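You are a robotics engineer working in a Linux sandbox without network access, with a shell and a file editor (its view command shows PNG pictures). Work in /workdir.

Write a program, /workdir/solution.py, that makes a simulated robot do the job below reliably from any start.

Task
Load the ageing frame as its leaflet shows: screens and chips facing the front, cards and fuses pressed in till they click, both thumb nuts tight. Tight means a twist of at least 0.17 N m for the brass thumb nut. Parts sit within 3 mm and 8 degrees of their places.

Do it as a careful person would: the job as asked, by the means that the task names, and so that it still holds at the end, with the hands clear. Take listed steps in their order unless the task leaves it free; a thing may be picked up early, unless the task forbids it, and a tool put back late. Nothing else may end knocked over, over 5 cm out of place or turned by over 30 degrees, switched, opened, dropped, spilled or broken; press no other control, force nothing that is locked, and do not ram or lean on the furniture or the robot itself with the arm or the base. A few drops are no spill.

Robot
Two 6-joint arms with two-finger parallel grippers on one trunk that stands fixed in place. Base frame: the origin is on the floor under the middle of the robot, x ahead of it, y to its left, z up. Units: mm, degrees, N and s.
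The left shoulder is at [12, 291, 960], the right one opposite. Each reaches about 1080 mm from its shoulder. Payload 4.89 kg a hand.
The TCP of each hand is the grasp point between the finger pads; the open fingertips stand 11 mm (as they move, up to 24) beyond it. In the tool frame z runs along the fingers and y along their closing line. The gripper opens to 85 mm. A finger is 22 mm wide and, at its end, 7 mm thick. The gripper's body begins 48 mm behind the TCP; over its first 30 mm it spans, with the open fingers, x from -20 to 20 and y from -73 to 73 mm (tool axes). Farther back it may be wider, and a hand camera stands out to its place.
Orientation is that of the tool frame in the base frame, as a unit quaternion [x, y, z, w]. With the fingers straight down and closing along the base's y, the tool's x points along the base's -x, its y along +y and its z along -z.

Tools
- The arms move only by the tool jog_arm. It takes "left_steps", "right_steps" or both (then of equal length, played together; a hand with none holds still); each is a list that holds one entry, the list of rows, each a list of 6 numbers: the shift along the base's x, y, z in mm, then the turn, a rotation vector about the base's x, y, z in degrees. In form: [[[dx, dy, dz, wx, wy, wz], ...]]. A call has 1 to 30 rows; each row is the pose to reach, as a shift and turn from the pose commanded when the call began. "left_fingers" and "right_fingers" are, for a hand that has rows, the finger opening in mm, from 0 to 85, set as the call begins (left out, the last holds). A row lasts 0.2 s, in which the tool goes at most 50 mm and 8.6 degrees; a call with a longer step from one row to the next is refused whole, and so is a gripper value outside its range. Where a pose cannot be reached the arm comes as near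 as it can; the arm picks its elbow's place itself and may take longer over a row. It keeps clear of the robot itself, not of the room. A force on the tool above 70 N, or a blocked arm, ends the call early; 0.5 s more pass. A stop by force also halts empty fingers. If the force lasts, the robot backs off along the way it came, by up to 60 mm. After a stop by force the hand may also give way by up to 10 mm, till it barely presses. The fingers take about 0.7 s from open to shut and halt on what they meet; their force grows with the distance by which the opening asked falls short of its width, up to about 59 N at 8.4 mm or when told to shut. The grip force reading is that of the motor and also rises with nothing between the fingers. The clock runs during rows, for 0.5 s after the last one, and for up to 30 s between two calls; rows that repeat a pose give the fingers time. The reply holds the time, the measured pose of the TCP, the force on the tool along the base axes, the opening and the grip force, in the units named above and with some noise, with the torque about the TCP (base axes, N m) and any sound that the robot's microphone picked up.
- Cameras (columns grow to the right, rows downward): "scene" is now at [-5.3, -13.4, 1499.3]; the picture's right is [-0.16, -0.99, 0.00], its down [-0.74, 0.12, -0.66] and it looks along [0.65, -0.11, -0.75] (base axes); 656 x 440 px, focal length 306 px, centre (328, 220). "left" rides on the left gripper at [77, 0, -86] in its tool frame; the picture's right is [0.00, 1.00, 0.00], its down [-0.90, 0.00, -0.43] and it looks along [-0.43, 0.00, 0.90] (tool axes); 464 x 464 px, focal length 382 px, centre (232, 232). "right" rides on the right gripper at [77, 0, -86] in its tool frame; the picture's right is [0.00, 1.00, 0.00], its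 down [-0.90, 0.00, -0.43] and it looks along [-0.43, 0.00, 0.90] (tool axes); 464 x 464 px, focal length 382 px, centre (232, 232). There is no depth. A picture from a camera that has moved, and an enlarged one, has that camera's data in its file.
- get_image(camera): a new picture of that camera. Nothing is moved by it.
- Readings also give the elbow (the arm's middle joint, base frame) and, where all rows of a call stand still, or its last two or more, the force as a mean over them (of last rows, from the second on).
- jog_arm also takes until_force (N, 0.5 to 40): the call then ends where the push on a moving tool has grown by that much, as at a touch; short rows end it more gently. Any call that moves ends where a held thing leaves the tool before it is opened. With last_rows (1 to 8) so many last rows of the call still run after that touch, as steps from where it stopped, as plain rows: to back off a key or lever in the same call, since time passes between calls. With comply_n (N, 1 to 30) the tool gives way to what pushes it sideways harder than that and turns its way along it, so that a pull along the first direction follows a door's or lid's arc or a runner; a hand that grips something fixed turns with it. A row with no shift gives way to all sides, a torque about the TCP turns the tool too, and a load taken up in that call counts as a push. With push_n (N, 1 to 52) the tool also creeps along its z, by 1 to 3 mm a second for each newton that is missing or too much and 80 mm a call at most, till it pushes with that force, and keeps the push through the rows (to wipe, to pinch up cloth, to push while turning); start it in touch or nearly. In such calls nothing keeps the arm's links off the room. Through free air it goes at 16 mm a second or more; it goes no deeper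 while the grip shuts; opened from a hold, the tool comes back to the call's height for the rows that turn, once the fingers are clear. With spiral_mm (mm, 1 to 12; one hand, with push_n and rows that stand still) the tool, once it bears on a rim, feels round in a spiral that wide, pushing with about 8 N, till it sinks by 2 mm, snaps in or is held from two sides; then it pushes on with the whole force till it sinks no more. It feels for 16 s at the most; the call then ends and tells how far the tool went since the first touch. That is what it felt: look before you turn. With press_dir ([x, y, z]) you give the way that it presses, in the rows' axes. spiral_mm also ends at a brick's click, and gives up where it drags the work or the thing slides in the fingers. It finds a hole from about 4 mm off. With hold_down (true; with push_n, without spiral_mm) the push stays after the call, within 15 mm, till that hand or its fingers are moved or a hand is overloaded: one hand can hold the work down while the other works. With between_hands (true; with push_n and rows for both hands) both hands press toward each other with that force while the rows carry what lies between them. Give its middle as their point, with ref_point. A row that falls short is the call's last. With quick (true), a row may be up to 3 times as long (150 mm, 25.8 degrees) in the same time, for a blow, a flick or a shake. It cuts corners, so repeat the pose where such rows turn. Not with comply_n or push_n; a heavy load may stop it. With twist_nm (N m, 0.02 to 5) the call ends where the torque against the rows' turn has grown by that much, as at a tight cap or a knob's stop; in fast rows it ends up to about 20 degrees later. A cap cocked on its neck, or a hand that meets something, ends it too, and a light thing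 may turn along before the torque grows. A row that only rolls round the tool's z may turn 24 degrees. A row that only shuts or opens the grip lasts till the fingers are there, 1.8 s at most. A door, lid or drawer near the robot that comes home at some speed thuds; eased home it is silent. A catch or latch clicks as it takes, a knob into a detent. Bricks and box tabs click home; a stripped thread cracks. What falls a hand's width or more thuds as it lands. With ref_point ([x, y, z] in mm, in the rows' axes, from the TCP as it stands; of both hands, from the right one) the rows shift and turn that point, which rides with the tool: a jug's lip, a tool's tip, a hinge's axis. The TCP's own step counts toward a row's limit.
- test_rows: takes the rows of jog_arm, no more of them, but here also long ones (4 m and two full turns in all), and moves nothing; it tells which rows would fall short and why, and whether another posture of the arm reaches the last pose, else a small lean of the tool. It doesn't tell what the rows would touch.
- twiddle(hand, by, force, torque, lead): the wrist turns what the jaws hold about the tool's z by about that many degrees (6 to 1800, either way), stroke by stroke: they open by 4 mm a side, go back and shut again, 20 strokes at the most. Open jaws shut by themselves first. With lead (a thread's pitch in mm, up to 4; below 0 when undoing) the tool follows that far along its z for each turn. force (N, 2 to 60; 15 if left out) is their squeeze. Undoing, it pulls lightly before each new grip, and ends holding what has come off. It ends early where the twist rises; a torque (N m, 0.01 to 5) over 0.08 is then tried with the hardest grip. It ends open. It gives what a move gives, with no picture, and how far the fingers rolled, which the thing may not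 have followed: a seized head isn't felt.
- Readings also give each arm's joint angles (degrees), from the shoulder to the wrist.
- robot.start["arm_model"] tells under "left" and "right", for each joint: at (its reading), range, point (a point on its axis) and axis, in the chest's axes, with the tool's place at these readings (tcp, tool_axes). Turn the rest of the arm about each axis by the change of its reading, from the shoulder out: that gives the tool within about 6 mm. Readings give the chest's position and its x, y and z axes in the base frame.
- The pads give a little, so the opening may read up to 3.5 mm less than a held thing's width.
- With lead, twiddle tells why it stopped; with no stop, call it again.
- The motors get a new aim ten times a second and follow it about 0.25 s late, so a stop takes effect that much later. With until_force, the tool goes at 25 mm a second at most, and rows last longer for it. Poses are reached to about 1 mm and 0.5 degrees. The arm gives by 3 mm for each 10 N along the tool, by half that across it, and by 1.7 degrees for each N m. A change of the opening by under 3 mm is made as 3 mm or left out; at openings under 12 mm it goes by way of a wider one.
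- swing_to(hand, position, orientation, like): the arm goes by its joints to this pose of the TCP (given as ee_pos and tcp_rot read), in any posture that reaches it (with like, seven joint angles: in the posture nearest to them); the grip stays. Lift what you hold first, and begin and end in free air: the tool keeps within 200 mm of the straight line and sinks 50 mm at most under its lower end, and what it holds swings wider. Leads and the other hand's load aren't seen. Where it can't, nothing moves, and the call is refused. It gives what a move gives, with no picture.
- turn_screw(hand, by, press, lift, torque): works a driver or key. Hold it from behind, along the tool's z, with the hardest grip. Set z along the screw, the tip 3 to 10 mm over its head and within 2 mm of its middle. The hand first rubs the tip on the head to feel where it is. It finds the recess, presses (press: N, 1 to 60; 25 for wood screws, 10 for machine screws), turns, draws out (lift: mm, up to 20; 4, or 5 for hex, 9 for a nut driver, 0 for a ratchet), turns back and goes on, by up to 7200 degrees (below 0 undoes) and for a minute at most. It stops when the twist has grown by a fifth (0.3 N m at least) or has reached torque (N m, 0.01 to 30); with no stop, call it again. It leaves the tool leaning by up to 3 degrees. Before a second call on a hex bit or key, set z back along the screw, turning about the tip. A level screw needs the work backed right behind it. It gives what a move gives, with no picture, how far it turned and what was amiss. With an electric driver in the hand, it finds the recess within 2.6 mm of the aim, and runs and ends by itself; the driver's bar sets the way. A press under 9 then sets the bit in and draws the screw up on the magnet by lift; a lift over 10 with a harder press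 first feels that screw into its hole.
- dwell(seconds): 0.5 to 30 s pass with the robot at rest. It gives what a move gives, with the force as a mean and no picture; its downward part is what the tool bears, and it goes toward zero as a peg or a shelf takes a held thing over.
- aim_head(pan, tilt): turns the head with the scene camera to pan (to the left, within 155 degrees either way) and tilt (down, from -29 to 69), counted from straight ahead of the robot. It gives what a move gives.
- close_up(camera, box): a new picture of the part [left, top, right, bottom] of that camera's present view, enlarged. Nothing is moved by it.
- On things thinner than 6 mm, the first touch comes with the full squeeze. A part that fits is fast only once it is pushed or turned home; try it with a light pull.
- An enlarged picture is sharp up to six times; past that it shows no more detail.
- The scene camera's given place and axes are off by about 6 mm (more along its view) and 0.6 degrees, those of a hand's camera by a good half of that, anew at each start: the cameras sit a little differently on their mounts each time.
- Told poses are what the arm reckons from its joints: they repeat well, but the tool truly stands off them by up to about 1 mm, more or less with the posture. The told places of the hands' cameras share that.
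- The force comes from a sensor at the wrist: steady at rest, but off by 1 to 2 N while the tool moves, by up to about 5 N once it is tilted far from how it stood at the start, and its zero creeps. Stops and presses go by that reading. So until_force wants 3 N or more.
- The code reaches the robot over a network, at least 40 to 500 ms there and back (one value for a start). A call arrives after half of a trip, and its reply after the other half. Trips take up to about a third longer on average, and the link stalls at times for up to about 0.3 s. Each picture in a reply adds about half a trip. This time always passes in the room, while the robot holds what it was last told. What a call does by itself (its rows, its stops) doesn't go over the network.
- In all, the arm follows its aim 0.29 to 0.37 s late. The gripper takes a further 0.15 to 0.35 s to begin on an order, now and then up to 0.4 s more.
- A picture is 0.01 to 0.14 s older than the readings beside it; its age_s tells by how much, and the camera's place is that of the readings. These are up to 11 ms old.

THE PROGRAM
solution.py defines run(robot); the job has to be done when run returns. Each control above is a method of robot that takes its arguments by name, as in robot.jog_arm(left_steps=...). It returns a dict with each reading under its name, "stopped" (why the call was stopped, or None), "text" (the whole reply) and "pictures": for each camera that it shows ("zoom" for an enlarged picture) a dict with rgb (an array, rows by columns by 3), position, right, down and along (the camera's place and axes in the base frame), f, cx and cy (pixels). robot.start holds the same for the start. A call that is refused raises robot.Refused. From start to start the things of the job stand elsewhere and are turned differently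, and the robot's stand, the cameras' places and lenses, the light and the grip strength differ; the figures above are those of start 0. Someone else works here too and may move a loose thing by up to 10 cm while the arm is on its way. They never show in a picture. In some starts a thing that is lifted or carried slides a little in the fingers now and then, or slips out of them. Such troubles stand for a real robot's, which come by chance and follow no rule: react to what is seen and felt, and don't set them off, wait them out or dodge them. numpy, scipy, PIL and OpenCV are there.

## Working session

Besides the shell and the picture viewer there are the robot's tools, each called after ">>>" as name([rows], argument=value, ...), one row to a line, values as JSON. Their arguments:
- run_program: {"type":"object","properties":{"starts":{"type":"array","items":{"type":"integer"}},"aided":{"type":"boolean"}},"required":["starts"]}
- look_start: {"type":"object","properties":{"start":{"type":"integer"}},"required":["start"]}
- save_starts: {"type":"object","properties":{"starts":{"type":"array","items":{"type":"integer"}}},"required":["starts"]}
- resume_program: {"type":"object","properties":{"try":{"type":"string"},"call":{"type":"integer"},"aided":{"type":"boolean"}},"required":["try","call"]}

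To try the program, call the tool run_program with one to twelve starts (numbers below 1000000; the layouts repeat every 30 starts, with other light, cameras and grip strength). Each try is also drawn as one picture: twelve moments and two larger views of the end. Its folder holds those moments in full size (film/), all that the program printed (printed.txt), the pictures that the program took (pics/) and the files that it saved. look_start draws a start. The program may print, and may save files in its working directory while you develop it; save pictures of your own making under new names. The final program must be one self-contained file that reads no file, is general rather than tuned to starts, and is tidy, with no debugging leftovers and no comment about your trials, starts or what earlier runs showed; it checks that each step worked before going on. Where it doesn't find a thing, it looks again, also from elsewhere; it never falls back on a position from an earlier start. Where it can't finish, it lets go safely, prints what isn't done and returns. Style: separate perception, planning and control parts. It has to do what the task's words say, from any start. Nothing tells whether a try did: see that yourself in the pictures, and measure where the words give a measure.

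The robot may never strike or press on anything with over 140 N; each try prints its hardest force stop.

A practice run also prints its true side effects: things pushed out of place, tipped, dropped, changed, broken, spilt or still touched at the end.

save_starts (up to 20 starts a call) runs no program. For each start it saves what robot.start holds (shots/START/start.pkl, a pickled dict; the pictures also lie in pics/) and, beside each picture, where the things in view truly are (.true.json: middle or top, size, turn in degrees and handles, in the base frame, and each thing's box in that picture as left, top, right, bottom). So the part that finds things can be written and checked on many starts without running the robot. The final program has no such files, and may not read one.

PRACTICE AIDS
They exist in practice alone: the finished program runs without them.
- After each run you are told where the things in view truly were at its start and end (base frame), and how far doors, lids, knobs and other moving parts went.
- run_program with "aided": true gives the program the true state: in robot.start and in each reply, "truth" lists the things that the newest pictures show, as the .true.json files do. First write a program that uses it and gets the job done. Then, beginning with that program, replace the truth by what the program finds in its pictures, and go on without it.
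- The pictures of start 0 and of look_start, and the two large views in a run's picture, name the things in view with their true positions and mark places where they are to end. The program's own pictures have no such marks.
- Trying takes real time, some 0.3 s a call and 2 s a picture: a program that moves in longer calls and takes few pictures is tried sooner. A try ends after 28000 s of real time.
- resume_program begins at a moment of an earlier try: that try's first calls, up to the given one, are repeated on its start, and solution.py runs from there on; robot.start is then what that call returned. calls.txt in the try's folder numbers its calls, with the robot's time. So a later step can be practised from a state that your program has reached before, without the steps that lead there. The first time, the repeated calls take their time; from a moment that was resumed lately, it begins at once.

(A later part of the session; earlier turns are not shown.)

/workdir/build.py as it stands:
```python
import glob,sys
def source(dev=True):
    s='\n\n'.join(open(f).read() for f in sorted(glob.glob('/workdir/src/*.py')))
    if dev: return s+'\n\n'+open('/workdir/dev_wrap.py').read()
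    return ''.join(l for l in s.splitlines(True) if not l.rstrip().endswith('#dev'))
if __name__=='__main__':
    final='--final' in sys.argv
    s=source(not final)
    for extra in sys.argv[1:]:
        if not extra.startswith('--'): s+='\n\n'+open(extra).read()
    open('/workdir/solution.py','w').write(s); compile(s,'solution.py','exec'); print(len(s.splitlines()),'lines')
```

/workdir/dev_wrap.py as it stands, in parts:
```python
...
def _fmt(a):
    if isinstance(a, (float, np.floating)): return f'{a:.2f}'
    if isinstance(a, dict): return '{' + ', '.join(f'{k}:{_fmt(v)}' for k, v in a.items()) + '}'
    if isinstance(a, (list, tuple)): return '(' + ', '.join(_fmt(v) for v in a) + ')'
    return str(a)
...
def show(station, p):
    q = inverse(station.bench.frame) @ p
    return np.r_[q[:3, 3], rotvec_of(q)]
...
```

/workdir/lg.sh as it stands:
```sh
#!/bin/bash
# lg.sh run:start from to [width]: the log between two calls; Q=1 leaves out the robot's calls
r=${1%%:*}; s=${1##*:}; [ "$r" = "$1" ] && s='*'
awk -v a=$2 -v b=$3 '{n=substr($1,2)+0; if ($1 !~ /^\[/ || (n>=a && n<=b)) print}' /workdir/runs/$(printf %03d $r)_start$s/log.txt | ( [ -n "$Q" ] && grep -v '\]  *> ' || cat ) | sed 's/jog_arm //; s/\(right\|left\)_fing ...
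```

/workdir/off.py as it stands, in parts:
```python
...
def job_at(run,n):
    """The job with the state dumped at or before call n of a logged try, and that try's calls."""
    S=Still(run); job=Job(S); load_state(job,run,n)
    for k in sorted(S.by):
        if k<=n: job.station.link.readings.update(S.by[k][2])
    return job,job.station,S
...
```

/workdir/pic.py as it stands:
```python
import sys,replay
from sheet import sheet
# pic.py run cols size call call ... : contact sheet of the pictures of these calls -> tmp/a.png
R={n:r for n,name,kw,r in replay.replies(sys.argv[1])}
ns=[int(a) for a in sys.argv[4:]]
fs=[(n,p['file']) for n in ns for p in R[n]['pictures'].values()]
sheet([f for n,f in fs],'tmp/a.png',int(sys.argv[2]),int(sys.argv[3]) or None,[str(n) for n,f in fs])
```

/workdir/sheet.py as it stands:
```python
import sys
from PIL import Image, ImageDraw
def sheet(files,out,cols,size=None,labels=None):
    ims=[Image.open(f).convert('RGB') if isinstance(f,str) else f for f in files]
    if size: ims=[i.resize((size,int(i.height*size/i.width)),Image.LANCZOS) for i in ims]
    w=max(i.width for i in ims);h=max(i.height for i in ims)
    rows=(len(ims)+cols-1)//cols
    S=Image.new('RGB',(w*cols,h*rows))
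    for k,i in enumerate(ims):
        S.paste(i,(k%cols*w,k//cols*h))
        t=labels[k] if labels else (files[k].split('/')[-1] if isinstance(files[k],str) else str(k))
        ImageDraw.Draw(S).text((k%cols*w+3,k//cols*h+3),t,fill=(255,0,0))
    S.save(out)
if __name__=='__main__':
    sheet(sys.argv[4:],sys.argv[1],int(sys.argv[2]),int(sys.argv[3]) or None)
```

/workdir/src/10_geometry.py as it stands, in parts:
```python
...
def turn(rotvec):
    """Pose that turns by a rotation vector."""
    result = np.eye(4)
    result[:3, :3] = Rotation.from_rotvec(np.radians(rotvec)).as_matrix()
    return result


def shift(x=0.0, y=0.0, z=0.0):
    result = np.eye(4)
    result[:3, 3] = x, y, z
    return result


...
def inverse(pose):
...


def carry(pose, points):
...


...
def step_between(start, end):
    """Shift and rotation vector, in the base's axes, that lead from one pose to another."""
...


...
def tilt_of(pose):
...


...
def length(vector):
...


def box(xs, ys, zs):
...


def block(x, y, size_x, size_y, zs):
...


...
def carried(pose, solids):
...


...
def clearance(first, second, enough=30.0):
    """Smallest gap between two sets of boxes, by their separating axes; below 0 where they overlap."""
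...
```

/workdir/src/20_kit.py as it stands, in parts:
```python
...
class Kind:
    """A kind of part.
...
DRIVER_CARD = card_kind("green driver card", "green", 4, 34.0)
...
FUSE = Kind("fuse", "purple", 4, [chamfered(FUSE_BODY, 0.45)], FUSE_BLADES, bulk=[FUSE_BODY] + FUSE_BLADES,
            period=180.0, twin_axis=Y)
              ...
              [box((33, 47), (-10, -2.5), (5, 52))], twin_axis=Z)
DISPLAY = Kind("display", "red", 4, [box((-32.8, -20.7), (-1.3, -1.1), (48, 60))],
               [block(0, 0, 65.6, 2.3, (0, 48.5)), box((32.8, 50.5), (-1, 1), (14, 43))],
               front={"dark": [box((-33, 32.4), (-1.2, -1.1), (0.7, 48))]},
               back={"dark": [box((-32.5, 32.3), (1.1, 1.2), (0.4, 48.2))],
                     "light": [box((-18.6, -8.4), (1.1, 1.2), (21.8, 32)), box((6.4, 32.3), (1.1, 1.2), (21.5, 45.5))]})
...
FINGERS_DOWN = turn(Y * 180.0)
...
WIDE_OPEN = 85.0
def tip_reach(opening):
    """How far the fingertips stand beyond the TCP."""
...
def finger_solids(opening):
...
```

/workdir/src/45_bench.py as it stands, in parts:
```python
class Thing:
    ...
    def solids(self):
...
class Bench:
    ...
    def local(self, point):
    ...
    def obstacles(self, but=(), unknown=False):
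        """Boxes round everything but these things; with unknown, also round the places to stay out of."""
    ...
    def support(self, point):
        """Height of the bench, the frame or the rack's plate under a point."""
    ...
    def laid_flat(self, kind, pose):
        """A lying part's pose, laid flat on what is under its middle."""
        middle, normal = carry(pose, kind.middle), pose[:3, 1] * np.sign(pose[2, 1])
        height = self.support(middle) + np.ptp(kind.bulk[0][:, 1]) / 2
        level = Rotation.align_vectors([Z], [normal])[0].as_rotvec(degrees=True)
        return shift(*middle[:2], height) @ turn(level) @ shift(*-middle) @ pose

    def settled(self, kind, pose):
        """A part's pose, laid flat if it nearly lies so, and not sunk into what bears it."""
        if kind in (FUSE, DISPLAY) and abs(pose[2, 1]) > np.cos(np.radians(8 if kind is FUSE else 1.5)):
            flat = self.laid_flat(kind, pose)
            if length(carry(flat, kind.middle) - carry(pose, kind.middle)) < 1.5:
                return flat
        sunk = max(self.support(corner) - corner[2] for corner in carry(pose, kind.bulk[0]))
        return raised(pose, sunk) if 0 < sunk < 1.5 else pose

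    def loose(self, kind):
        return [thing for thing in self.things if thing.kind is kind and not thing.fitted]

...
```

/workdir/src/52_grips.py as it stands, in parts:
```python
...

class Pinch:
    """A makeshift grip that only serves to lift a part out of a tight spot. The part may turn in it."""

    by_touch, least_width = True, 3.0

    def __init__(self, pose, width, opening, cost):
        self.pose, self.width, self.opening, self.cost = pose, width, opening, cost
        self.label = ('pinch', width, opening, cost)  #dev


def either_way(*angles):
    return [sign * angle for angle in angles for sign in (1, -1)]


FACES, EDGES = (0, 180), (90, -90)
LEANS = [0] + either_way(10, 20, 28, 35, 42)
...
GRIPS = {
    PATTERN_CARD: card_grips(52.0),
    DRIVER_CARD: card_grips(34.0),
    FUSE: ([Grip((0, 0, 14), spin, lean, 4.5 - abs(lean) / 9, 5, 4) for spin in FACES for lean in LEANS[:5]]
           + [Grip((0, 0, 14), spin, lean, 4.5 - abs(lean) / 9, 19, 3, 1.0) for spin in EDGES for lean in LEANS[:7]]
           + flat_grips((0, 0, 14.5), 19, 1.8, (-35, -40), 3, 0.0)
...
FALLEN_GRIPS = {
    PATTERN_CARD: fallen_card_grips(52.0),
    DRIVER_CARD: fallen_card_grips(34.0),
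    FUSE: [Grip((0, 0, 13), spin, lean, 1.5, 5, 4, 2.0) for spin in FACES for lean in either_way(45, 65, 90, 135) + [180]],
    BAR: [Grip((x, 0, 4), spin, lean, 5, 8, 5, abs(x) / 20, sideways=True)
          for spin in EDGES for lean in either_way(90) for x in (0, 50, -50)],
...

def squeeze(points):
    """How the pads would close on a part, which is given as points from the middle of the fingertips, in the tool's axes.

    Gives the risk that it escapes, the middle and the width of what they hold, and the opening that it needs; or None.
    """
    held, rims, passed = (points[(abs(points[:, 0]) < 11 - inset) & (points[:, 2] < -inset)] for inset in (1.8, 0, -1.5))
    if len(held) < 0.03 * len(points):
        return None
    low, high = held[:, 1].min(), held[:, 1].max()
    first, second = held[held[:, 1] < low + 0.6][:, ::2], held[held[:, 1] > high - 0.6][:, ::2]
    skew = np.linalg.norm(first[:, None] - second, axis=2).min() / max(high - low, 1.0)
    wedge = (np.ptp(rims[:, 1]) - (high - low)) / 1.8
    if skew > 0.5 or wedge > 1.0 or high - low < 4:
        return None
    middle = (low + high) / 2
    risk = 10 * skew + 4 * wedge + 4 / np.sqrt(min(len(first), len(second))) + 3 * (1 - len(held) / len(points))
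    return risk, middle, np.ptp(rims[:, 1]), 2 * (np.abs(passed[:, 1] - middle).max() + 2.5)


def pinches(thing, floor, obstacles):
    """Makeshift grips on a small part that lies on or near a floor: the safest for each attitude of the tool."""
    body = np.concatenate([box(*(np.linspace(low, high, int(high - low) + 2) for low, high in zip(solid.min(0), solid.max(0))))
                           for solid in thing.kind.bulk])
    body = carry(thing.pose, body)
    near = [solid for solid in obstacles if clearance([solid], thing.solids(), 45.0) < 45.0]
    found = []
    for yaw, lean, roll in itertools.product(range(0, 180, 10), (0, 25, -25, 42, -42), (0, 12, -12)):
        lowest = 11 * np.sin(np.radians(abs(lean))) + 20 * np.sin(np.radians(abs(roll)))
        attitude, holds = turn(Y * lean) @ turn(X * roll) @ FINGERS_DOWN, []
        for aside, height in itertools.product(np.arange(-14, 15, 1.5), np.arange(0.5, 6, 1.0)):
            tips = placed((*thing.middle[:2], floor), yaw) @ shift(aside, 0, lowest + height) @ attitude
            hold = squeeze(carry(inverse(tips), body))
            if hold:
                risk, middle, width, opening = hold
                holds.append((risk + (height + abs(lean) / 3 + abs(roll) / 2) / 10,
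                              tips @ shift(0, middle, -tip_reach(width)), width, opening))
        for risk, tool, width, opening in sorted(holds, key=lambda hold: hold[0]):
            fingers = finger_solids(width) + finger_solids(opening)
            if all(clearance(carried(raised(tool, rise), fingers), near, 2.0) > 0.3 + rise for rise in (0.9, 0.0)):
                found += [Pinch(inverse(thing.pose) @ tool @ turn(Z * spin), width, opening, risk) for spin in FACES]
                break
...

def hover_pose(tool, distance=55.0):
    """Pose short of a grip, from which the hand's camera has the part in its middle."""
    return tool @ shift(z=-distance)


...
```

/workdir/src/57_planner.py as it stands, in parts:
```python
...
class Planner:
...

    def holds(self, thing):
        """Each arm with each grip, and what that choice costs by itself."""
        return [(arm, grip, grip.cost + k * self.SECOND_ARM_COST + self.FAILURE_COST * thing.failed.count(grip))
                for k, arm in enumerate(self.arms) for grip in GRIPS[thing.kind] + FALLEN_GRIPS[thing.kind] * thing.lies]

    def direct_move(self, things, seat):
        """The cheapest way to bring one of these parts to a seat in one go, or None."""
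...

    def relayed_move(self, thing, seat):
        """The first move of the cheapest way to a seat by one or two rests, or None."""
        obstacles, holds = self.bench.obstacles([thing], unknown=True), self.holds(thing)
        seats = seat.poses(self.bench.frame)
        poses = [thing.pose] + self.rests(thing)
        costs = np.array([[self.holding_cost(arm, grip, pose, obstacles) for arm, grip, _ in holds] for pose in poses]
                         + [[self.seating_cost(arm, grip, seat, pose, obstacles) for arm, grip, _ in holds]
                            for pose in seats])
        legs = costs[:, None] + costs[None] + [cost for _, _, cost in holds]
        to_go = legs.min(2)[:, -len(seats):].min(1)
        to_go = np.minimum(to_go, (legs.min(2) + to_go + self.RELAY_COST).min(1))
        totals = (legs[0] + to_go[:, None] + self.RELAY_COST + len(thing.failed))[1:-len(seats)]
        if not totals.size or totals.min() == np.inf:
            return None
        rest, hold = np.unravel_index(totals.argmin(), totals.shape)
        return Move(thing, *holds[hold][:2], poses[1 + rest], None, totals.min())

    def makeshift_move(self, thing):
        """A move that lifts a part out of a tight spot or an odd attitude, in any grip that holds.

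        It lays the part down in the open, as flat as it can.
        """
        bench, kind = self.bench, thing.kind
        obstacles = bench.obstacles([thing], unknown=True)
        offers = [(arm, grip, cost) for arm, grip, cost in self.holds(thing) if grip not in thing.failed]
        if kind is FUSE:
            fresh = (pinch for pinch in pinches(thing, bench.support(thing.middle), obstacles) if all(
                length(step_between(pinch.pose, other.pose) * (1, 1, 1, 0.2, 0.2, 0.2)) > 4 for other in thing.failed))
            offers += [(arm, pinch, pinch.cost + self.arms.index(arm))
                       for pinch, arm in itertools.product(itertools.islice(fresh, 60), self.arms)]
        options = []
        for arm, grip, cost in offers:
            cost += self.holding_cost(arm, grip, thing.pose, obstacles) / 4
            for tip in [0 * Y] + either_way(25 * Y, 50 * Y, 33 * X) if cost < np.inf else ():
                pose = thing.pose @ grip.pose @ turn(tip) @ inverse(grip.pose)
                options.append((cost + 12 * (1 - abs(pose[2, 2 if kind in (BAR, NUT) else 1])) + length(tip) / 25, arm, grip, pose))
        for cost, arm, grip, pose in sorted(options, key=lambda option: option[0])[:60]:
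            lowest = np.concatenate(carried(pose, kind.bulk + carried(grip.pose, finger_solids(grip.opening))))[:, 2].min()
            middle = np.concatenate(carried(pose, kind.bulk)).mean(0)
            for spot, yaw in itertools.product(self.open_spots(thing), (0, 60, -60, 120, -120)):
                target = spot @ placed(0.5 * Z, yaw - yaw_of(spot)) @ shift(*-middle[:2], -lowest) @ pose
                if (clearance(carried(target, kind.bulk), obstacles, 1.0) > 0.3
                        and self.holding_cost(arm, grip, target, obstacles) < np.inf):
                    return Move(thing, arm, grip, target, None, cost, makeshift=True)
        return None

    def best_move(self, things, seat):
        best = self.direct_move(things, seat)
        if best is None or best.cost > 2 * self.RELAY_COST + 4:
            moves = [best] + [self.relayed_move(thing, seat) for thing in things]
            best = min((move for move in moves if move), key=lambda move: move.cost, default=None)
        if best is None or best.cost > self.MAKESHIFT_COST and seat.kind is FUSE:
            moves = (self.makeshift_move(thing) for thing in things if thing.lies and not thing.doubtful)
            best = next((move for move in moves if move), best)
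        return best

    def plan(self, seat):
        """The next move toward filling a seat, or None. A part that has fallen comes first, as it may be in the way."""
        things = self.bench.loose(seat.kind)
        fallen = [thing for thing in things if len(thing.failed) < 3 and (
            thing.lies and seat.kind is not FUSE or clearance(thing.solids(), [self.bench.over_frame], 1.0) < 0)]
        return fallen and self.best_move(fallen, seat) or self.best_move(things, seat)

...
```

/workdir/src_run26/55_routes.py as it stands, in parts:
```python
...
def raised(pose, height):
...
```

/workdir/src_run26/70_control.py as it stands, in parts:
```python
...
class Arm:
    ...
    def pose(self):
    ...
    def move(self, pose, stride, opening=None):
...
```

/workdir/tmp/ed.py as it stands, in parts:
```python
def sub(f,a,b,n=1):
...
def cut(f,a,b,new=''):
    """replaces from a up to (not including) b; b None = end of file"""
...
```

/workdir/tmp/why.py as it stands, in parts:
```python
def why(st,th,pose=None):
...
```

```bash
cd /workdir && Q=1 ./lg.sh 27:45 2153 2512 170 | grep "MOVE\|study\|MISHAP\|FAILED\|gone\|DONE\|found\|DROP\|trace" | head -50
```

```text
[2153 4785s] DONE cradle 4
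[2153 4785s] MOVE display 1 seat right ((2, 0, 38), 0, 0, 5.50, , ) 0.45 from [-240.02 -136.8 -23.94 1.56 -0.01 0.02]
[2177 4835s] DONE display 1
[2177 4835s] MOVE display 2 seat right ((2, 0, 38), 0, 0, 5.50, , ) 0.51 from [-239.32 -102.52 -23.92 2.02 -0. 0.01]
[2189 4862s] DROP display 7 [-134.21 -42.3 75.79 0.03 -0. -0.04]
[2192 4868s] MISHAP display 2 it slipped out of the fingers
[2197 4872s] found display [-238.1 -71.11 30. ] -44.77 0.45 score 0.72 0.31
[2197 4872s] found display [-265.8 -68.44 30. ] -44.81 0.81 score 0.51 0.43
[2197 4872s] trace display [-219.18 -55.02 -11.88]
[2201 4886s] study display 2 [-201.08 -34.85 19.76 171.01 19.89 -34.25] 0.24 148 ()
[2203 4894s] study display 3 [-217.35 -47.27 33.74 6.16 -129.1 -4.49] 0.21 136 ()
[2206 4908s] study display 4 [-193.73 -44.52 6.39 2.45 -90.74 -2.22] 0.30 204 (([-9. 8.5 7.1], 90, 91, (744, 804)))
[2206 4908s] trace display [-247.58 -49.26 -11.88]
[2210 4924s] study display 2 [-216.59 -45.52 37.12 9.42 -136.11 0.74] 0.22 138 ()
[2212 4932s] study display 3 [-220.93 -45.74 32.62 16.7 -142.59 -0.82] 0.26 133 (([-18.7 9.3 -3.4], 90, 144, (744, 804)))
[2215 4947s] study display 4 [-228.65 -45.33 37.74 173.47 -17.64 24.78] 0.28 303 ()
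[2215 4947s] trace display [63.09 -4.78 12. ]
[2219 4963s] study display 2 [ 81.16 14.98 -42. 0. 0. 44.99] 0 0 ()
[2221 4971s] study display 3 [ 81.16 14.98 -42. 0. 0. 44.99] 0 0 ()
[2226 4983s] gone display [-266.11 -71.85 30. ] 1 0
[2231 4988s] trace cradle [ 188.16 -223.24 -16. ]
[2235 5000s] study cradle 2 [ 189.33 -222.07 -22.47 0. 0. 44.99] 0 0 ()
[2237 5007s] study cradle 3 [ 189.33 -222.07 -22.47 0. 0. 44.99] 0 0 ()
[2237 5007s] trace display [60.83 -9.93 12. ]
[2241 5022s] study display 2 [ 78.9 9.83 -42. 0. 0. 44.99] 0 0 ()
[2243 5029s] study display 3 [ 78.9 9.83 -42. 0. 0. 44.99] 0 0 ()
[2253 5047s] found display [-236.52 -70.37 30. ] -45.02 0.34 score 0.67 0.45
[2253 5047s] found display [-267.45 -68.17 30. ] -45.13 0.76 score 0.83 0.74
[2257 5057s] study display 2 [-239. -73.05 -23.88 -6.83 -0.51 0.25] 0.60 131 (([-1.1 1.4 0.4], 94, 7, (744, 804)))
[2259 5066s] study display 3 [-210.79 -80.05 -24.93 -12.37 -0.13 3.73] 0.96 151 (([-0.4 -0.2 1.8], 102, 12, (744, 803)))
[2263 5083s] study display 2 [-211.16 -80.16 -24.21 -12.27 0.04 3.73] 0.90 144 (([-0.1 0.1 1.2], 102, 12, (744, 803)))
[2265 5091s] study display 3 [-207.45 -54.09 21.61 13.45 -57.26 6.04] 0.35 137 ()
[2268 5106s] study display 4 [-239.3 -70.63 -23.66 -3.89 -0.46 0.13] 0.87 221 (([-0.9 0.6 -0.1], 94, 4, (744, 804)))
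[2318 5176s] MOVE display 2 seat right ((2, 0, 38), 0, 0, 5.50, , ) 0.62 from [-239.29 -33.81 -23.85 3.24 0.01 0.01]
[2320 5183s] MISHAP display 2 it doesn't lie as it was last seen
[2324 5192s] study display 2 [-239.85 -35.38 -24.37 1.31 0.15 0.18] 0.93 76 (([ 0.1 -0.1 0.6], 90, 1, (744, 804)))
[2326 5200s] study display 3 [-239.77 -35.45 -24.64 1.08 0.04 0.16] 0.94 77 (([ 0. -0.1 0.8], 90, 1, (744, 804)))
[2326 5200s] MOVE display 2 seat right ((2, 0, 38), 0, 0, 5.50, , ) 0.44 from [-239.77 -35.45 -24.64 1.08 0.04 0.16]
[2349 5257s] DONE display 2
[2374 5289s] trace cradle [ 194.18 -224.51 -16. ]
[2378 5300s] study cradle 2 [ 195.35 -223.34 -22.47 0. 0. 44.99] 0 0 ()
[2380 5307s] study cradle 3 [ 195.35 -223.34 -22.47 0. 0. 44.99] 0 0 ()
[2430 5373s] FAILED display 3 no part for display 3 was found within reach
[2455 5410s] trace cradle [ 189.54 -223.18 -16. ]
[2459 5421s] study cradle 2 [ 190.71 -222.01 -22.47 0. 0. 44.99] 0 0 ()
[2461 5428s] study cradle 3 [ 190.71 -222.01 -22.47 0. 0. 44.99] 0 0 ()
[2511 5495s] FAILED display 4 no part for display 4 was found within reach
```

```bash
cd /workdir && cat > tmp/t32.py <<'E'
exec(open('off.py').read()); exec(open('tmp/why.py').read())
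job,st,S=job_at('27:45',2430)
b=st.bench
for t in b.things:
    if t.kind is DISPLAY: print(t.kind.name, show(st,t.pose), t.fitted, t.doubtful)
for t in b.loose(DISPLAY): why(st,t)
for k in sorted(S.by):
    if k<=2430: tr=S.by[k][2].get('truth')
print([(t['name'],b.local(t['centre']).round(),t['tilt'],t['yaw'],t['foot_top_z']) for t in tr if 'display' in t['name']])
E
python3 tmp/t32.py 2>&1 | cut -c1-260; python3 pic.py 27:45 3 420 2201 2203 2206 2257 2259 2268
```

```text
display [-76. -21.   6.   0.   0.   0.] True False
display [ 60. -21.   6.   0.   0.   0.] True False
display [-210.79  -80.05  -24.93  -12.37   -0.13    3.73] False False
display [-239.3   -70.63  -23.66   -3.89   -0.46    0.13] False False
    [-240.  -69.    1.] 14 ((((2, 0, 38), 0, 20, 5.50, , ), 24, -5.00), (((2, 0, 38), 0, 28, 5.50, , ), 31, -5.00), (((2, 0, 38), 180, -20, 5.50, , ), 24, -5.00))
    [-211.  -75.   -1.] 14 ((((2, 0, 38), 0, 20, 5.50, , ), 20, -6.40), (((2, 0, 38), 0, -20, 5.50, , ), 21, -6.40), (((2, 0, 38), 0, -28, 5.50, , ), 29, -6.40))
[('burn-in display', array([ 68., -21.,  34.]), 89, -45.0, [768.0, 835.0]), ('burn-in display', array([-203.,  -73.,    6.]), 102, -42.0, [744.0, 803.0]), ('burn-in display', array([-232.,  -68.,    6.]), 94, -45.0, [744.0, 804.0]), ('burn-in display', array([
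```

View /workdir/tmp/a.png

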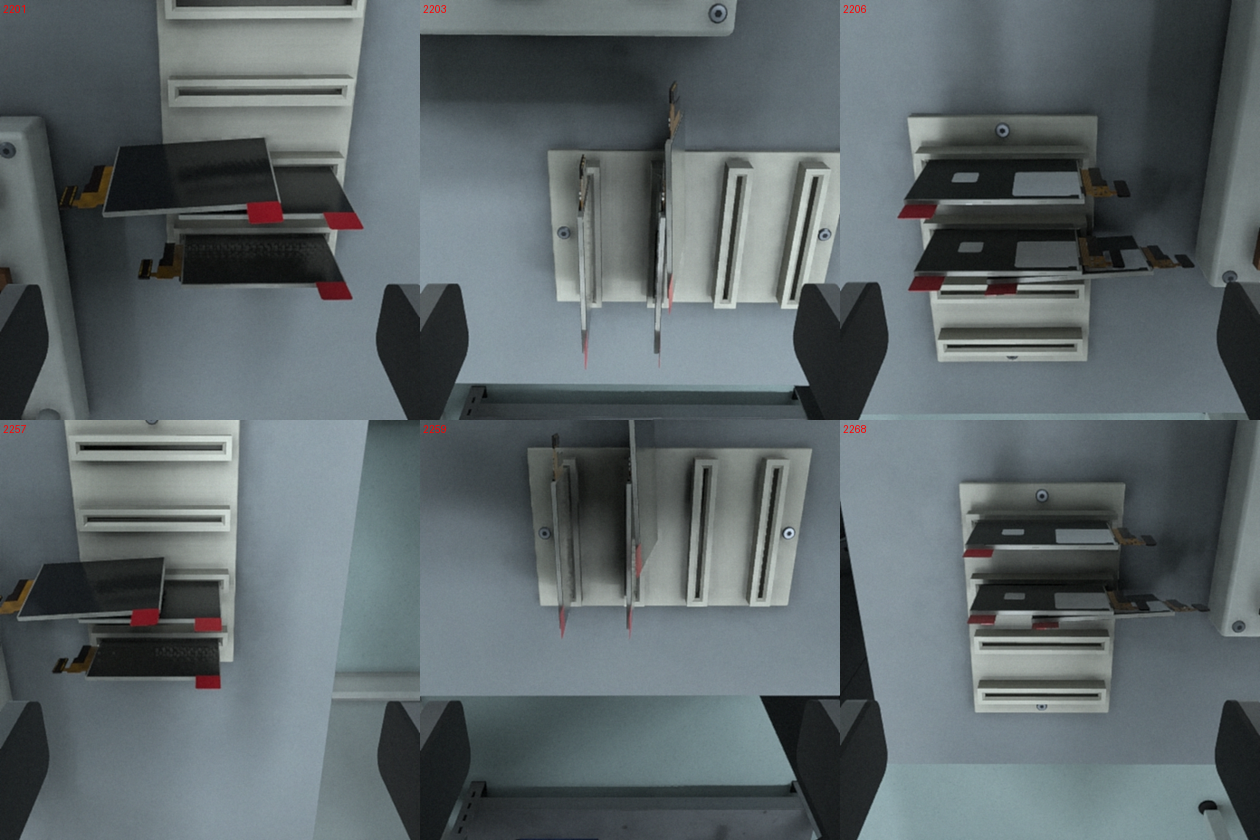

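```bash
cd /workdir && cp -r src src_run27 && cat tmp/ed.py && grep -n "def clearance" -A32 src/10_geometry.py && grep -l pinch runs/02[2-5]_start*/log.txt && grep -h "MOVE.*pinch" runs/025_start*/log.txt | cut -c1-200
```

```text
def sub(f,a,b,n=1):
    f='/workdir/src/'+f+('' if f.endswith('.py') else '.py') if not f.startswith('/') else f
    s=open(f).read(); assert s.count(a)>=1,(f,a); assert n==0 or s.count(a)==1,('many',f,a); open(f,'w').write(s.replace(a,b))
def cut(f,a,b,new=''):
    """replaces from a up to (not including) b; b None = end of file"""
    f='/workdir/src/'+f+('' if f.endswith('.py') else '.py')
    s=open(f).read(); i=s.index(a); j=len(s) if b is None else s.index(b,i+1); open(f,'w').write(s[:i]+new+s[j:])
128:def clearance(first, second, enough=30.0):
129-    """Smallest gap between two sets of boxes, by their separating axes; below 0 where they overlap."""
130-    if not len(first) or not len(second):
131-        return enough
132-    first, second = np.array(first), np.array(second)
133-    apart = np.maximum(first.min(1)[:, None] - second.max(1), second.min(1) - first.max(1)[:, None])
134-    a, b = np.nonzero(apart.max(2) < enough)
135-    if not len(a):
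136-        return enough
137-    (middle_a, axes_a, half_a), (middle_b, axes_b, half_b) = box_frames(first[a]), box_frames(second[b])
138-    crossed = np.cross(axes_a[:, :, None], axes_b[:, None]).reshape(-1, 9, 3)
139-    sizes = np.linalg.norm(crossed, axis=2, keepdims=True)
140-    axes = np.concatenate([axes_a, axes_b, np.where(sizes > 0.05, crossed / np.maximum(sizes, 0.05), Z)], 1)
141-    gaps = np.abs(axes @ (middle_a - middle_b)[..., None])
142-    for box_axes, half in ((axes_a, half_a), (axes_b, half_b)):
143-        gaps -= np.abs(axes @ box_axes.transpose(0, 2, 1)) @ half[..., None]
144-    return float(min(gaps.max(1).min(), enough))
145-
146-
147-def first_hits(eye, rays, solids, grown=0.0):
148-    """How far along each ray, as a multiple of it, the first of the boxes stands."""
149-    hits = np.full(len(rays), np.inf)
150-    for middle, axes, half in zip(*box_frames(solids)) if len(solids) else ():
151-        origin, heading = axes @ (eye - middle), rays @ axes.T + 1e-9
152-        first, second = (-half - grown - origin) / heading, (half + grown - origin) / heading
153-        near, far = np.minimum(first, second).max(1), np.maximum(first, second).min(1)
154-        hits = np.where((near < far) & (near > 0), np.minimum(hits, near), hits)
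155-    return hits
156-
157-
158-def blocked(eye, points, solids, grown=0.0):
159-    """Which of the points are hidden from an eye by one of the boxes."""
160-    return first_hits(eye, points - eye, solids, grown) < 1 - 1.5 / np.linalg.norm(points - eye, axis=1)
runs/024_start11/log.txt
runs/025_start1/log.txt
runs/025_start11/log.txt
runs/025_start19/log.txt
runs/025_start2/log.txt
runs/025_start3/log.txt
[229 476s] MOVE fuse 4 (rest, [ 71.44 -40.88   1.73  63.34 -38.72 -67.27]) right (pinch, 20.41, 26.22, 5.39) 5.69 from [228.52 -81.44 -27.11  63.34 -38.72 -67.27]
[201 470s] MOVE fuse 3 (rest, [ 56.17 -57.42   3.33  14.54 115.26 118.22]) right (pinch, 13.18, 30.72, 6.35) 6.83 from [177.43 -93.45 -23.05  14.54 115.26 118.22]
[203 492s] MOVE fuse 3 (rest, [ 55.72 -57.25   5.18   3.24 108.76 109.95]) right (pinch, 20.41, 27.83, 4.09) 4.11 from [176.82 -93.28 -23.49   3.24 108.76 109.95]
[295 744s] MOVE fuse 4 (rest, [ 72.41 -48.86   5.52  73.3  -74.93 -93.51]) right (pinch, 20.36, 27.30, 3.88) 3.92 from [ 204.11 -164.22  -22.86   73.3   -74.93  -93.51]
[257 574s] MOVE fuse 4 (rest, [ 71.44 -38.85   5.49  87.59 -43.1  -54.14]) right (pinch, 19.63, 25.00, 3.82) 4.12 from [ 211.8  -160.62  -23.42   87.59  -43.1   -54.14]
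[259 590s] MOVE fuse 4 (rest, [ 71.42 -38.97   6.97  91.76 -44.02 -54.12]) right (pinch, 19.77, 25.18, 3.78) 4.07 from [ 211.63 -160.83  -22.28   91.76  -44.02  -54.12]
[249 496s] MOVE fuse 4 (rest, [  66.24  -56.31    4.77   11.79 -101.56 -105.83]) right (pinch, 25.52, 30.52, 3.93) 4.14 from [ 224.7  -159.75  -24.06   11.79 -101.56 -105.83]
[275 569s] MOVE fuse 4 (rest, [  66.88  -55.93    4.44   16.4  -100.33 -105.07]) right (pinch, 25.44, 30.44, 4.23) 4.69 from [ 226.92  -92.93  -24.64   16.4  -100.33 -105.07]
```

```bash
cd /workdir && cat > tmp/e1.py <<'E'
exec(open('tmp/ed.py').read())
cut('52_grips','class Pinch:','def either_way','''class Pinch:
    """A grip that is made up for a part in a tight spot."""

    by_touch = True

    def __init__(self, pose, width, opening, cost):
        self.pose, self.width, self.opening, self.cost = pose, width, opening, cost
        self.least_width = min(width / 2, 3.0)
        self.label = ('pinch', width, opening, cost)  #dev

    def resembles(self, other):
        return length(step_between(self.pose, other.pose) * (1, 1, 1, 0.2, 0.2, 0.2)) < 4


''')
cut('52_grips','def squeeze(points):','def hover_pose','''def squeeze(points):
    """How the pads would close on a part, given as a point for each mm, from the middle of the fingertips in the tool's axes.

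    Gives the risk that it escapes, the middle and the width of what they hold, and the opening that it needs; or None.
    """
    held, rims, passed = (points[(abs(points[:, 0]) < 11 - inset) & (points[:, 2] < -inset)] for inset in (1.8, 0, -1.5))
    if len(held) < 65:
        return None
    low, high = held[:, 1].min(), held[:, 1].max()
    first, second = held[held[:, 1] < low + 0.6][:, ::2], held[held[:, 1] > high - 0.6][:, ::2]
    skew = KDTree(first).query(second)[0].min() / max(high - low, 1.0)
    middle, width = (low + high) / 2, np.ptp(rims[:, 1])
    wedge, opening = (width - (high - low)) / 1.8, 2 * (np.abs(passed[:, 1] - middle).max() + 2.5)
    if skew > 0.5 or wedge > 1.0 or high - low < 1.5 or opening > WIDE_OPEN:
        return None
    risk = 10 * skew + 4 * wedge + 4 / np.sqrt(min(len(first), len(second))) + 3 * max(1 - len(held) / 2300, 0)
    return risk, middle, width, opening


def pinch_attitudes(thing):
    """Attitudes of the tool in which the pads meet a part's faces squarely. A fuse is small enough to take any."""
    if thing.kind is FUSE:
        return [turn(Z * yaw) @ turn(Y * lean) @ turn(X * roll) @ FINGERS_DOWN
                for yaw, lean, roll in itertools.product(range(0, 180, 10), (0, 25, -25, 42, -42), (0, 12, -12))]
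    return [turn(Z * np.degrees(np.arctan2(-x, y))) @ turn(X * np.degrees(np.arcsin(z))) @ turn(Y * lean) @ FINGERS_DOWN
            for x, y, z in thing.pose[:3, :3].T if abs(z) < 0.6 for lean in range(-50, 51, 10)]


def pinches(thing, obstacles):
    """Grips on a part for which the fingers have room: the safest for each attitude of the tool."""
    body = np.concatenate([box(*(np.linspace(low, high, int(high - low) + 2) for low, high in zip(solid.min(0), solid.max(0))))
                           for solid in thing.kind.bulk])
    body = carry(thing.pose, body)
    near = [solid for solid in obstacles if clearance([solid], thing.solids(), 45.0) < 45.0]
    found = []
    for attitude in pinch_attitudes(thing):
        points, holds = carry(inverse(attitude), body), []
        for aside in np.arange(points[:, 0].min() - 6, points[:, 0].max() + 6, thing.kind.span / 12):
            strip = points[abs(points[:, 0] - aside) < 12.5]
            strip = strip[strip[:, 2] < strip[:, 2].min() + 16]
            for depth in strip[:, 2].min() + np.arange(2.5, 14, 0.75):
                hold = squeeze(strip - (aside, 0, depth))
                if hold:
                    risk, middle, width, opening = hold
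                    holds.append((risk + (180 - tilt_of(attitude)) / 25,
                                  attitude @ shift(aside, middle, depth - tip_reach(width)), width, opening))
        for risk, tool, width, opening in sorted(holds, key=lambda hold: hold[0]):
            fingers = finger_solids(width) + finger_solids(opening)
            if all(clearance(carried(raised(tool, rise), fingers), near, 2.0) > 0.3 + rise for rise in (0.9, 0.0)):
                found += [Pinch(inverse(thing.pose) @ tool @ turn(Z * spin), width, opening, risk) for spin in FACES]
                break
    fresh = [pinch for pinch in found if not any(pinch.resembles(other) for other in thing.failed)]
    return sorted(fresh, key=lambda pinch: pinch.cost)[:60]


''')
sub('57_planner','''    def holds(self, thing):
        """Each arm with each grip, and what that choice costs by itself."""
        return [(arm, grip, grip.cost + k * self.SECOND_ARM_COST + self.FAILURE_COST * thing.failed.count(grip))
                for k, arm in enumerate(self.arms) for grip in GRIPS[thing.kind] + FALLEN_GRIPS[thing.kind] * thing.lies]
''','''    def holds(self, thing, improvised=()):
        """Each arm with each grip, and what that choice costs by itself."""
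        grips = GRIPS[thing.kind] + FALLEN_GRIPS[thing.kind] * thing.lies + list(improvised)
        return [(arm, grip, grip.cost + k * self.SECOND_ARM_COST + self.FAILURE_COST * thing.failed.count(grip))
                for k, arm in enumerate(self.arms) for grip in grips]
''')
sub('57_planner','def relayed_move(self, thing, seat):','def relayed_move(self, thing, seat, improvised=()):')
sub('57_planner','unknown=True), self.holds(thing)\n        seats','unknown=True), self.holds(thing, improvised)\n        seats')
sub('57_planner','def makeshift_move(self, thing):','def makeshift_move(self, thing, improvised):')
cut('57_planner','        offers = [(arm, grip, cost) for','        options = []','        offers = [(arm, grip, cost) for arm, grip, cost in self.holds(thing, improvised) if grip not in thing.failed]\n')
cut('57_planner','    def best_move(','    def plan(','''    def improvised_move(self, thing, seat):
        """A move for a part that the usual grips don't suit, or None."""
        improvised = pinches(thing, self.bench.obstacles([thing], unknown=True))
        return (thing.kind is not FUSE and self.relayed_move(thing, seat, improvised)) or self.makeshift_move(thing, improvised)

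    def best_move(self, things, seat):
        best = self.direct_move(things, seat)
        if best is None or best.cost > 2 * self.RELAY_COST + 4:
            moves = [best] + [self.relayed_move(thing, seat) for thing in things]
            best = min((move for move in moves if move), key=lambda move: move.cost, default=None)
        if best is None or best.cost > self.MAKESHIFT_COST and seat.kind is FUSE:
            moves = (self.improvised_move(thing, seat) for thing in things if not thing.doubtful)
            best = next((move for move in moves if move), best)
        return best

''')
cut('45_bench','    def settled(','    def loose(','''    def settled(self, thing, pose):
        """A pose of a part, laid flat if it nearly lies so and has room for that, and not sunk into what bears it."""
        kind = thing.kind
        if kind in (FUSE, DISPLAY) and abs(pose[2, 1]) > np.cos(np.radians(8 if kind is FUSE else 4)):
            flat = self.laid_flat(kind, pose)
            room = kind is FUSE or clearance(carried(raised(flat, 1.0), kind.bulk), self.obstacles([thing])) > -1.0
            if room and length(carry(flat, kind.middle) - carry(pose, kind.middle)) < (1.5 if kind is FUSE else 4.0):
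                return flat
        sunk = max(self.support(corner) - corner[2] for corner in carry(pose, kind.bulk[0]))
        return raised(pose, sunk) if 0 < sunk < 2.5 else pose

''')
E
python3 tmp/e1.py; grep -n "settled(" src/*.py; head -20 src/10_geometry.py
```

```text
src/45_bench.py:122:    def settled(self, thing, pose):
src/45_bench.py:184:                found.append(Thing(kind, self.settled(kind, fit.pose) if fit.support > 0.3 else rough, score + fit.support))
src/74_station.py:185:            thing.pose, thing.views, thing.doubtful = bench.settled(kind, fit.pose), views, False
src/74_station.py:210:            thing.pose = bench.settled(kind, fit.pose)
src/76_trip.py:235:                thing.pose = self.bench.settled(kind, self.part)
"""Loads the ageing frame as its leaflet shows: cards, fuses, clamp bar, thumb nuts, cradles, displays.

Parts of this file: geometry, the kit's dimensions, perception, planning, control, and the job's steps.
Units are mm, degrees and N. A pose is a 4 x 4 matrix.
"""
import itertools
import re

import cv2
import numpy as np
from scipy import ndimage
from scipy.optimize import least_squares
from scipy.spatial.transform import Rotation

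# ======================================================================================================
# Geometry
# ======================================================================================================

X, Y, Z = np.eye(3)
```

```bash
cd /workdir && cat > tmp/e2.py <<'E'
exec(open('tmp/ed.py').read())
sub('45_bench','def settled(self, thing, pose):','def settled(self, kind, pose, thing=None):')
sub('45_bench','''what bears it."""
        kind = thing.kind
''','''what bears it."""
''')
sub('74_station','bench.settled(kind, fit.pose)','bench.settled(kind, fit.pose, thing)',0)
sub('76_trip','bench.settled(kind, self.part)','bench.settled(kind, self.part, thing)')
sub('10_geometry','from scipy.spatial.transform','from scipy.spatial import KDTree\nfrom scipy.spatial.transform')
E
python3 tmp/e2.py; cat > tmp/t31.py <<'E'
exec(open('off.py').read()); exec(open('tmp/why.py').read())
def tell(m): return m and (round(m.cost,1), m.makeshift, show(st,m.target).round(), _fmt(m.grip.label), round(180-tilt_of(m.thing.pose@m.grip.pose)))
for run,n,kind,k in (('27:43',126,DRIVER_CARD,1),('27:44',148,DRIVER_CARD,1),('27:46',147,DRIVER_CARD,1),('27:45',2430,DISPLAY,-1),('27:46',674,DISPLAY,-1)):
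    job,st,S=job_at(run,n)
    b=st.bench
    th=[t for t in b.loose(kind) if tilt_of(t.pose)>10][0]; th.pose=b.settled(kind,th.pose,th); print(run,show(st,th.pose), th.doubtful, th.lies)
    seat=job.seats[k]
    t=time.time(); P=pinches(th,b.obstacles([th],unknown=True)); print(len(P),[_fmt(p.label) for p in P[:6:2]],time.time()-t)
    t=time.time(); m=st.planner.best_move([th],seat); print(tell(m), time.time()-t)
for run,n in (('25:1',229),('25:11',201),('25:11',295),('25:19',257),('25:2',249),('25:3',275)):
    job,st,S=job_at(run,n); b=st.bench
    for th in [t for t in b.loose(FUSE) if t.lies]:
        th.doubtful=False
        t=time.time(); m=st.planner.improvised_move(th,job.seats[8]); print(run,show(st,th.pose).round(),tell(m), time.time()-t)
E
python3 tmp/t31.py 2>&1 | cut -c1-260
```

```text
27:43 [-47.71  11.86  15.64  26.77 123.92  95.16] False True
40 ['(pinch, 34.00, 39.00, 1.05)', '(pinch, 34.00, 39.00, 1.16)', '(pinch, 34.00, 39.00, 1.52)'] 4.41279149055481
(np.float64(30.3), False, array([-82., -45.,   4.,  69.,  69.,  69.]), '(pinch, 34.00, 39.00, 4.15)', 21) 39.827444314956665
27:44 [ 66.31 111.81 -27.68  28.78  -0.28  -0.2 ] False False
34 ['(pinch, 34.00, 39.00, 0.41)', '(pinch, 34.00, 39.00, 0.80)', '(pinch, 34.00, 39.00, 0.84)'] 3.5639076232910156
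(np.float64(9.7), False, array([213.,  87., -24.,   0.,   0., 180.]), '(pinch, 34.00, 39.00, 0.41)', 0) 11.394801616668701
27:46 [287.24  52.17  16.03  14.05 179.41  -0.39] False True
44 ['(pinch, 34.00, 39.00, 1.81)', '(pinch, 34.00, 39.00, 2.21)', '(pinch, 34.00, 39.00, 2.21)'] 1.824509859085083
(np.float64(10.0), True, array([  63.,  -30.,   40.,  -22., -169.,   50.]), '(pinch, 1.80, 6.80, 2.83)', 10) 31.427623987197876
27:45 [-210.79  -80.05  -24.93  -12.37   -0.13    3.73] False False
38 ['(pinch, 2.30, 7.30, 2.81)', '(pinch, 2.30, 7.30, 3.00)', '(pinch, 2.30, 7.30, 3.25)'] 0.7655706405639648
(np.float64(11.8), False, array([-240., -138.,  -24.,    0.,    0.,   -0.]), '(pinch, 12.10, 17.10, 4.21)', 10) 7.336019277572632
27:46 [  21.05 -175.47  -27.36  -90.12    1.27    1.27] False True
0 [] 3.5253663063049316
None 51.455852031707764
25:1 [229. -81. -27.  63. -39. -67.] (np.float64(7.0), True, array([ 66., -43.,   2.,  63., -39., -67.]), '(pinch, 20.18, 26.42, 5.85)', 0) 55.735758781433105
25:11 [ 207. -164.  -25.   52.  -91.  -91.] (np.float64(6.1), True, array([ 66., -48.,   3.,  52., -91., -91.]), '(pinch, 20.41, 25.64, 5.78)', 0) 57.82669520378113
25:11 [177. -93. -23.  15. 115. 118.] (np.float64(1.1), True, array([ 58., -51.,   3.,  15., 115., 118.]), '((0.00, -1.80, 13.00), -90, -60, 3, touch, )', 28) 60.63858199119568
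25:11 [ 204. -164.  -23.   73.  -75.  -94.] (np.float64(4.5), True, array([ 66., -47.,   6.,  73., -75., -94.]), '(pinch, 20.36, 27.01, 3.95)', 0) 48.110713720321655
25:19 [ 212. -161.  -23.   88.  -43.  -54.] (np.float64(4.3), True, array([ 66., -42.,   5.,  88., -43., -54.]), '(pinch, 19.63, 25.00, 3.83)', 0) 52.637855052948
25:2 [ 225. -160.  -24.   12. -102. -106.] (np.float64(4.6), True, array([  63.,  -51.,    5.,   12., -102., -106.]), '(pinch, 25.52, 30.52, 3.83)', 0) 51.61402106285095
25:3 [ 227.  -93.  -25.   16. -100. -105.] (np.float64(5.2), True, array([  64.,  -51.,    4.,   16., -100., -105.]), '(pinch, 20.58, 28.01, 4.57)', 0) 41.72823715209961
```

```bash
cd /workdir && cat > tmp/e3.py <<'E'
exec(open('tmp/ed.py').read())
sub('20_kit','''DISPLAY = Kind("display", "red", 4, [box((-32.8, -20.7), (-1.3, -1.1), (48, 60))],
               [block(0, 0, 65.6, 2.3, (0, 48.5)), box((32.8, 50.5), (-1, 1), (14, 43))],
''','''GLASS, PULL_TAB = block(0, 0, 65.6, 2.3, (0, 48.5)), box((-32.8, -20.7), (-1.3, -1.1), (48, 60))
FLEX_TAIL = box((32.8, 50.5), (-1, 1), (14, 43))
DISPLAY = Kind("display", "red", 4, [PULL_TAB], [GLASS, FLEX_TAIL], bulk=[GLASS, PULL_TAB, FLEX_TAIL],
''')
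sub('45_bench','middle, normal = carry(pose, kind.middle), pose','middle, normal = carry(pose, kind.bulk[0].mean(0)), pose')
cut('45_bench','            if room and length(','        sunk = max','''            if room and length(carry(flat - pose, kind.bulk[0].mean(0))) < (1.5 if kind is FUSE else 2.5):
                return flat
''')
cut('52_grips','    body = np.concatenate([box(*(np','    found = []','''    firm, limp = ([GLASS], [PULL_TAB, FLEX_TAIL]) if thing.kind is DISPLAY else (thing.kind.bulk, [])
    body = np.concatenate([box(*(np.linspace(low, high, int(high - low) + 2) for low, high in zip(solid.min(0), solid.max(0))))
                           for solid in firm])
    body = carry(thing.pose, body)
    near = [solid for solid in obstacles if clearance([solid], thing.solids(), 45.0) < 45.0] + carried(thing.pose, limp)
''')
sub('52_grips','''                hold = squeeze(strip - (aside, 0, depth))
''','''                tips = carry(attitude, box((aside - 11, aside + 11), [strip[:, 1].mean()], [depth]))
                hold = tips[:, 2].min() > body[:, 2].min() - 1.5 and squeeze(strip - (aside, 0, depth))
''')
E
python3 tmp/e3.py; grep -n "bulk\[0\]\|bulk\[:\|plain\[" src/*.py | cut -c1-150; grep -n "def carry" -A4 src/10_geometry.py;  python3 tmp/t31.py 2>&1 | cut -c1-260
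```

```text
src/20_kit.py:59:        self.skins = {cue: skin(self.coloured, 50), "dark": skin(self.plain[:1], 80)} if front else {cue: skin(self.coloured, 110)}
src/40_finding.py:207:    hiding = hiding + carried(pose, kind.bulk[:1])
src/40_finding.py:209:        return -brightness(view, carry(pose, filling(kind.plain[0])))
src/45_bench.py:117:        middle, normal = carry(pose, kind.bulk[0].mean(0)), pose[:3, 1] * np.sign(pose[2, 1])
src/45_bench.py:118:        height = self.support(middle) + np.ptp(kind.bulk[0][:, 1]) / 2
src/45_bench.py:127:            if room and length(carry(flat - pose, kind.bulk[0].mean(0))) < (1.5 if kind is FUSE else 2.5):
src/45_bench.py:129:        sunk = max(self.support(corner) - corner[2] for corner in carry(pose, kind.bulk[0]))
53:def carry(pose, points):
54-    return np.asarray(points, float) @ pose[:3, :3].T + pose[:3, 3]
55-
56-
57-def rotvec_of(pose):
27:43 [-47.71  11.86  15.64  26.77 123.92  95.16] False True
40 ['(pinch, 34.00, 39.00, 1.05)', '(pinch, 34.00, 39.00, 1.16)', '(pinch, 34.00, 39.00, 1.52)'] 4.0260539054870605
(np.float64(30.3), False, array([-82., -45.,   4.,  69.,  69.,  69.]), '(pinch, 34.00, 39.00, 4.15)', 21) 42.87845230102539
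27:44 [ 66.31 111.81 -27.68  28.78  -0.28  -0.2 ] False False
34 ['(pinch, 34.00, 39.00, 0.41)', '(pinch, 34.00, 39.00, 0.80)', '(pinch, 34.00, 39.00, 0.84)'] 4.0018391609191895
(np.float64(9.7), False, array([213.,  87., -24.,   0.,   0., 180.]), '(pinch, 34.00, 39.00, 0.41)', 0) 10.36541485786438
27:46 [287.24  52.17  16.03  14.05 179.41  -0.39] False True
44 ['(pinch, 34.00, 39.00, 1.81)', '(pinch, 34.00, 39.00, 2.21)', '(pinch, 34.00, 39.00, 2.21)'] 1.74653959274292
(np.float64(10.0), True, array([  63.,  -30.,   40.,  -22., -169.,   50.]), '(pinch, 1.80, 6.80, 2.83)', 10) 41.089255571365356
27:45 [-210.79  -80.05  -23.79  -12.37   -0.13    3.73] False False
6 ['(pinch, 2.30, 7.30, 4.31)', '(pinch, 2.30, 7.30, 4.33)', '(pinch, 2.30, 7.30, 5.48)'] 2.138068914413452
(np.float64(13.1), False, array([-240., -138.,  -24.,    0.,    0.,   -0.]), '(pinch, 2.30, 7.30, 4.33)', 16) 5.295624732971191
27:46 [  21.04 -175.47  -26.85  -90.      0.     -0.  ] False True
0 [] 0.5372064113616943
(np.float64(29.8), False, array([  57., -130.,  -27.,  -42., -101.,  101.]), '((4.00, 0.75, 24.25), 90, -90, 3.50, touch, sideways)', 0) 26.07768416404724
25:1 [229. -81. -27.  63. -39. -67.] (np.float64(7.0), True, array([ 66., -43.,   2.,  63., -39., -67.]), '(pinch, 20.18, 26.42, 5.85)', 0) 28.404104948043823
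25:11 [ 207. -164.  -25.   52.  -91.  -91.] (np.float64(6.1), True, array([ 66., -48.,   3.,  52., -91., -91.]), '(pinch, 20.41, 25.64, 5.78)', 0) 14.17273998260498
25:11 [177. -93. -23.  15. 115. 118.] (np.float64(1.1), True, array([ 58., -51.,   3.,  15., 115., 118.]), '((0.00, -1.80, 13.00), -90, -60, 3, touch, )', 28) 15.49991488456726
25:11 [ 204. -164.  -23.   73.  -75.  -94.] (np.float64(4.5), True, array([ 66., -47.,   6.,  73., -75., -94.]), '(pinch, 20.36, 27.01, 3.95)', 0) 26.169384479522705
25:19 [ 212. -161.  -23.   88.  -43.  -54.] (np.float64(4.3), True, array([ 66., -42.,   5.,  88., -43., -54.]), '(pinch, 19.63, 25.00, 3.83)', 0) 24.625773906707764
25:2 [ 225. -160.  -24.   12. -102. -106.] (np.float64(4.6), True, array([  63.,  -51.,    5.,   12., -102., -106.]), '(pinch, 25.52, 30.52, 3.83)', 0) 25.98137640953064
25:3 [ 227.  -93.  -25.   16. -100. -105.] (np.float64(5.2), True, array([  64.,  -51.,    4.,   16., -100., -105.]), '(pinch, 20.58, 28.01, 4.57)', 0) 28.35362410545349
```

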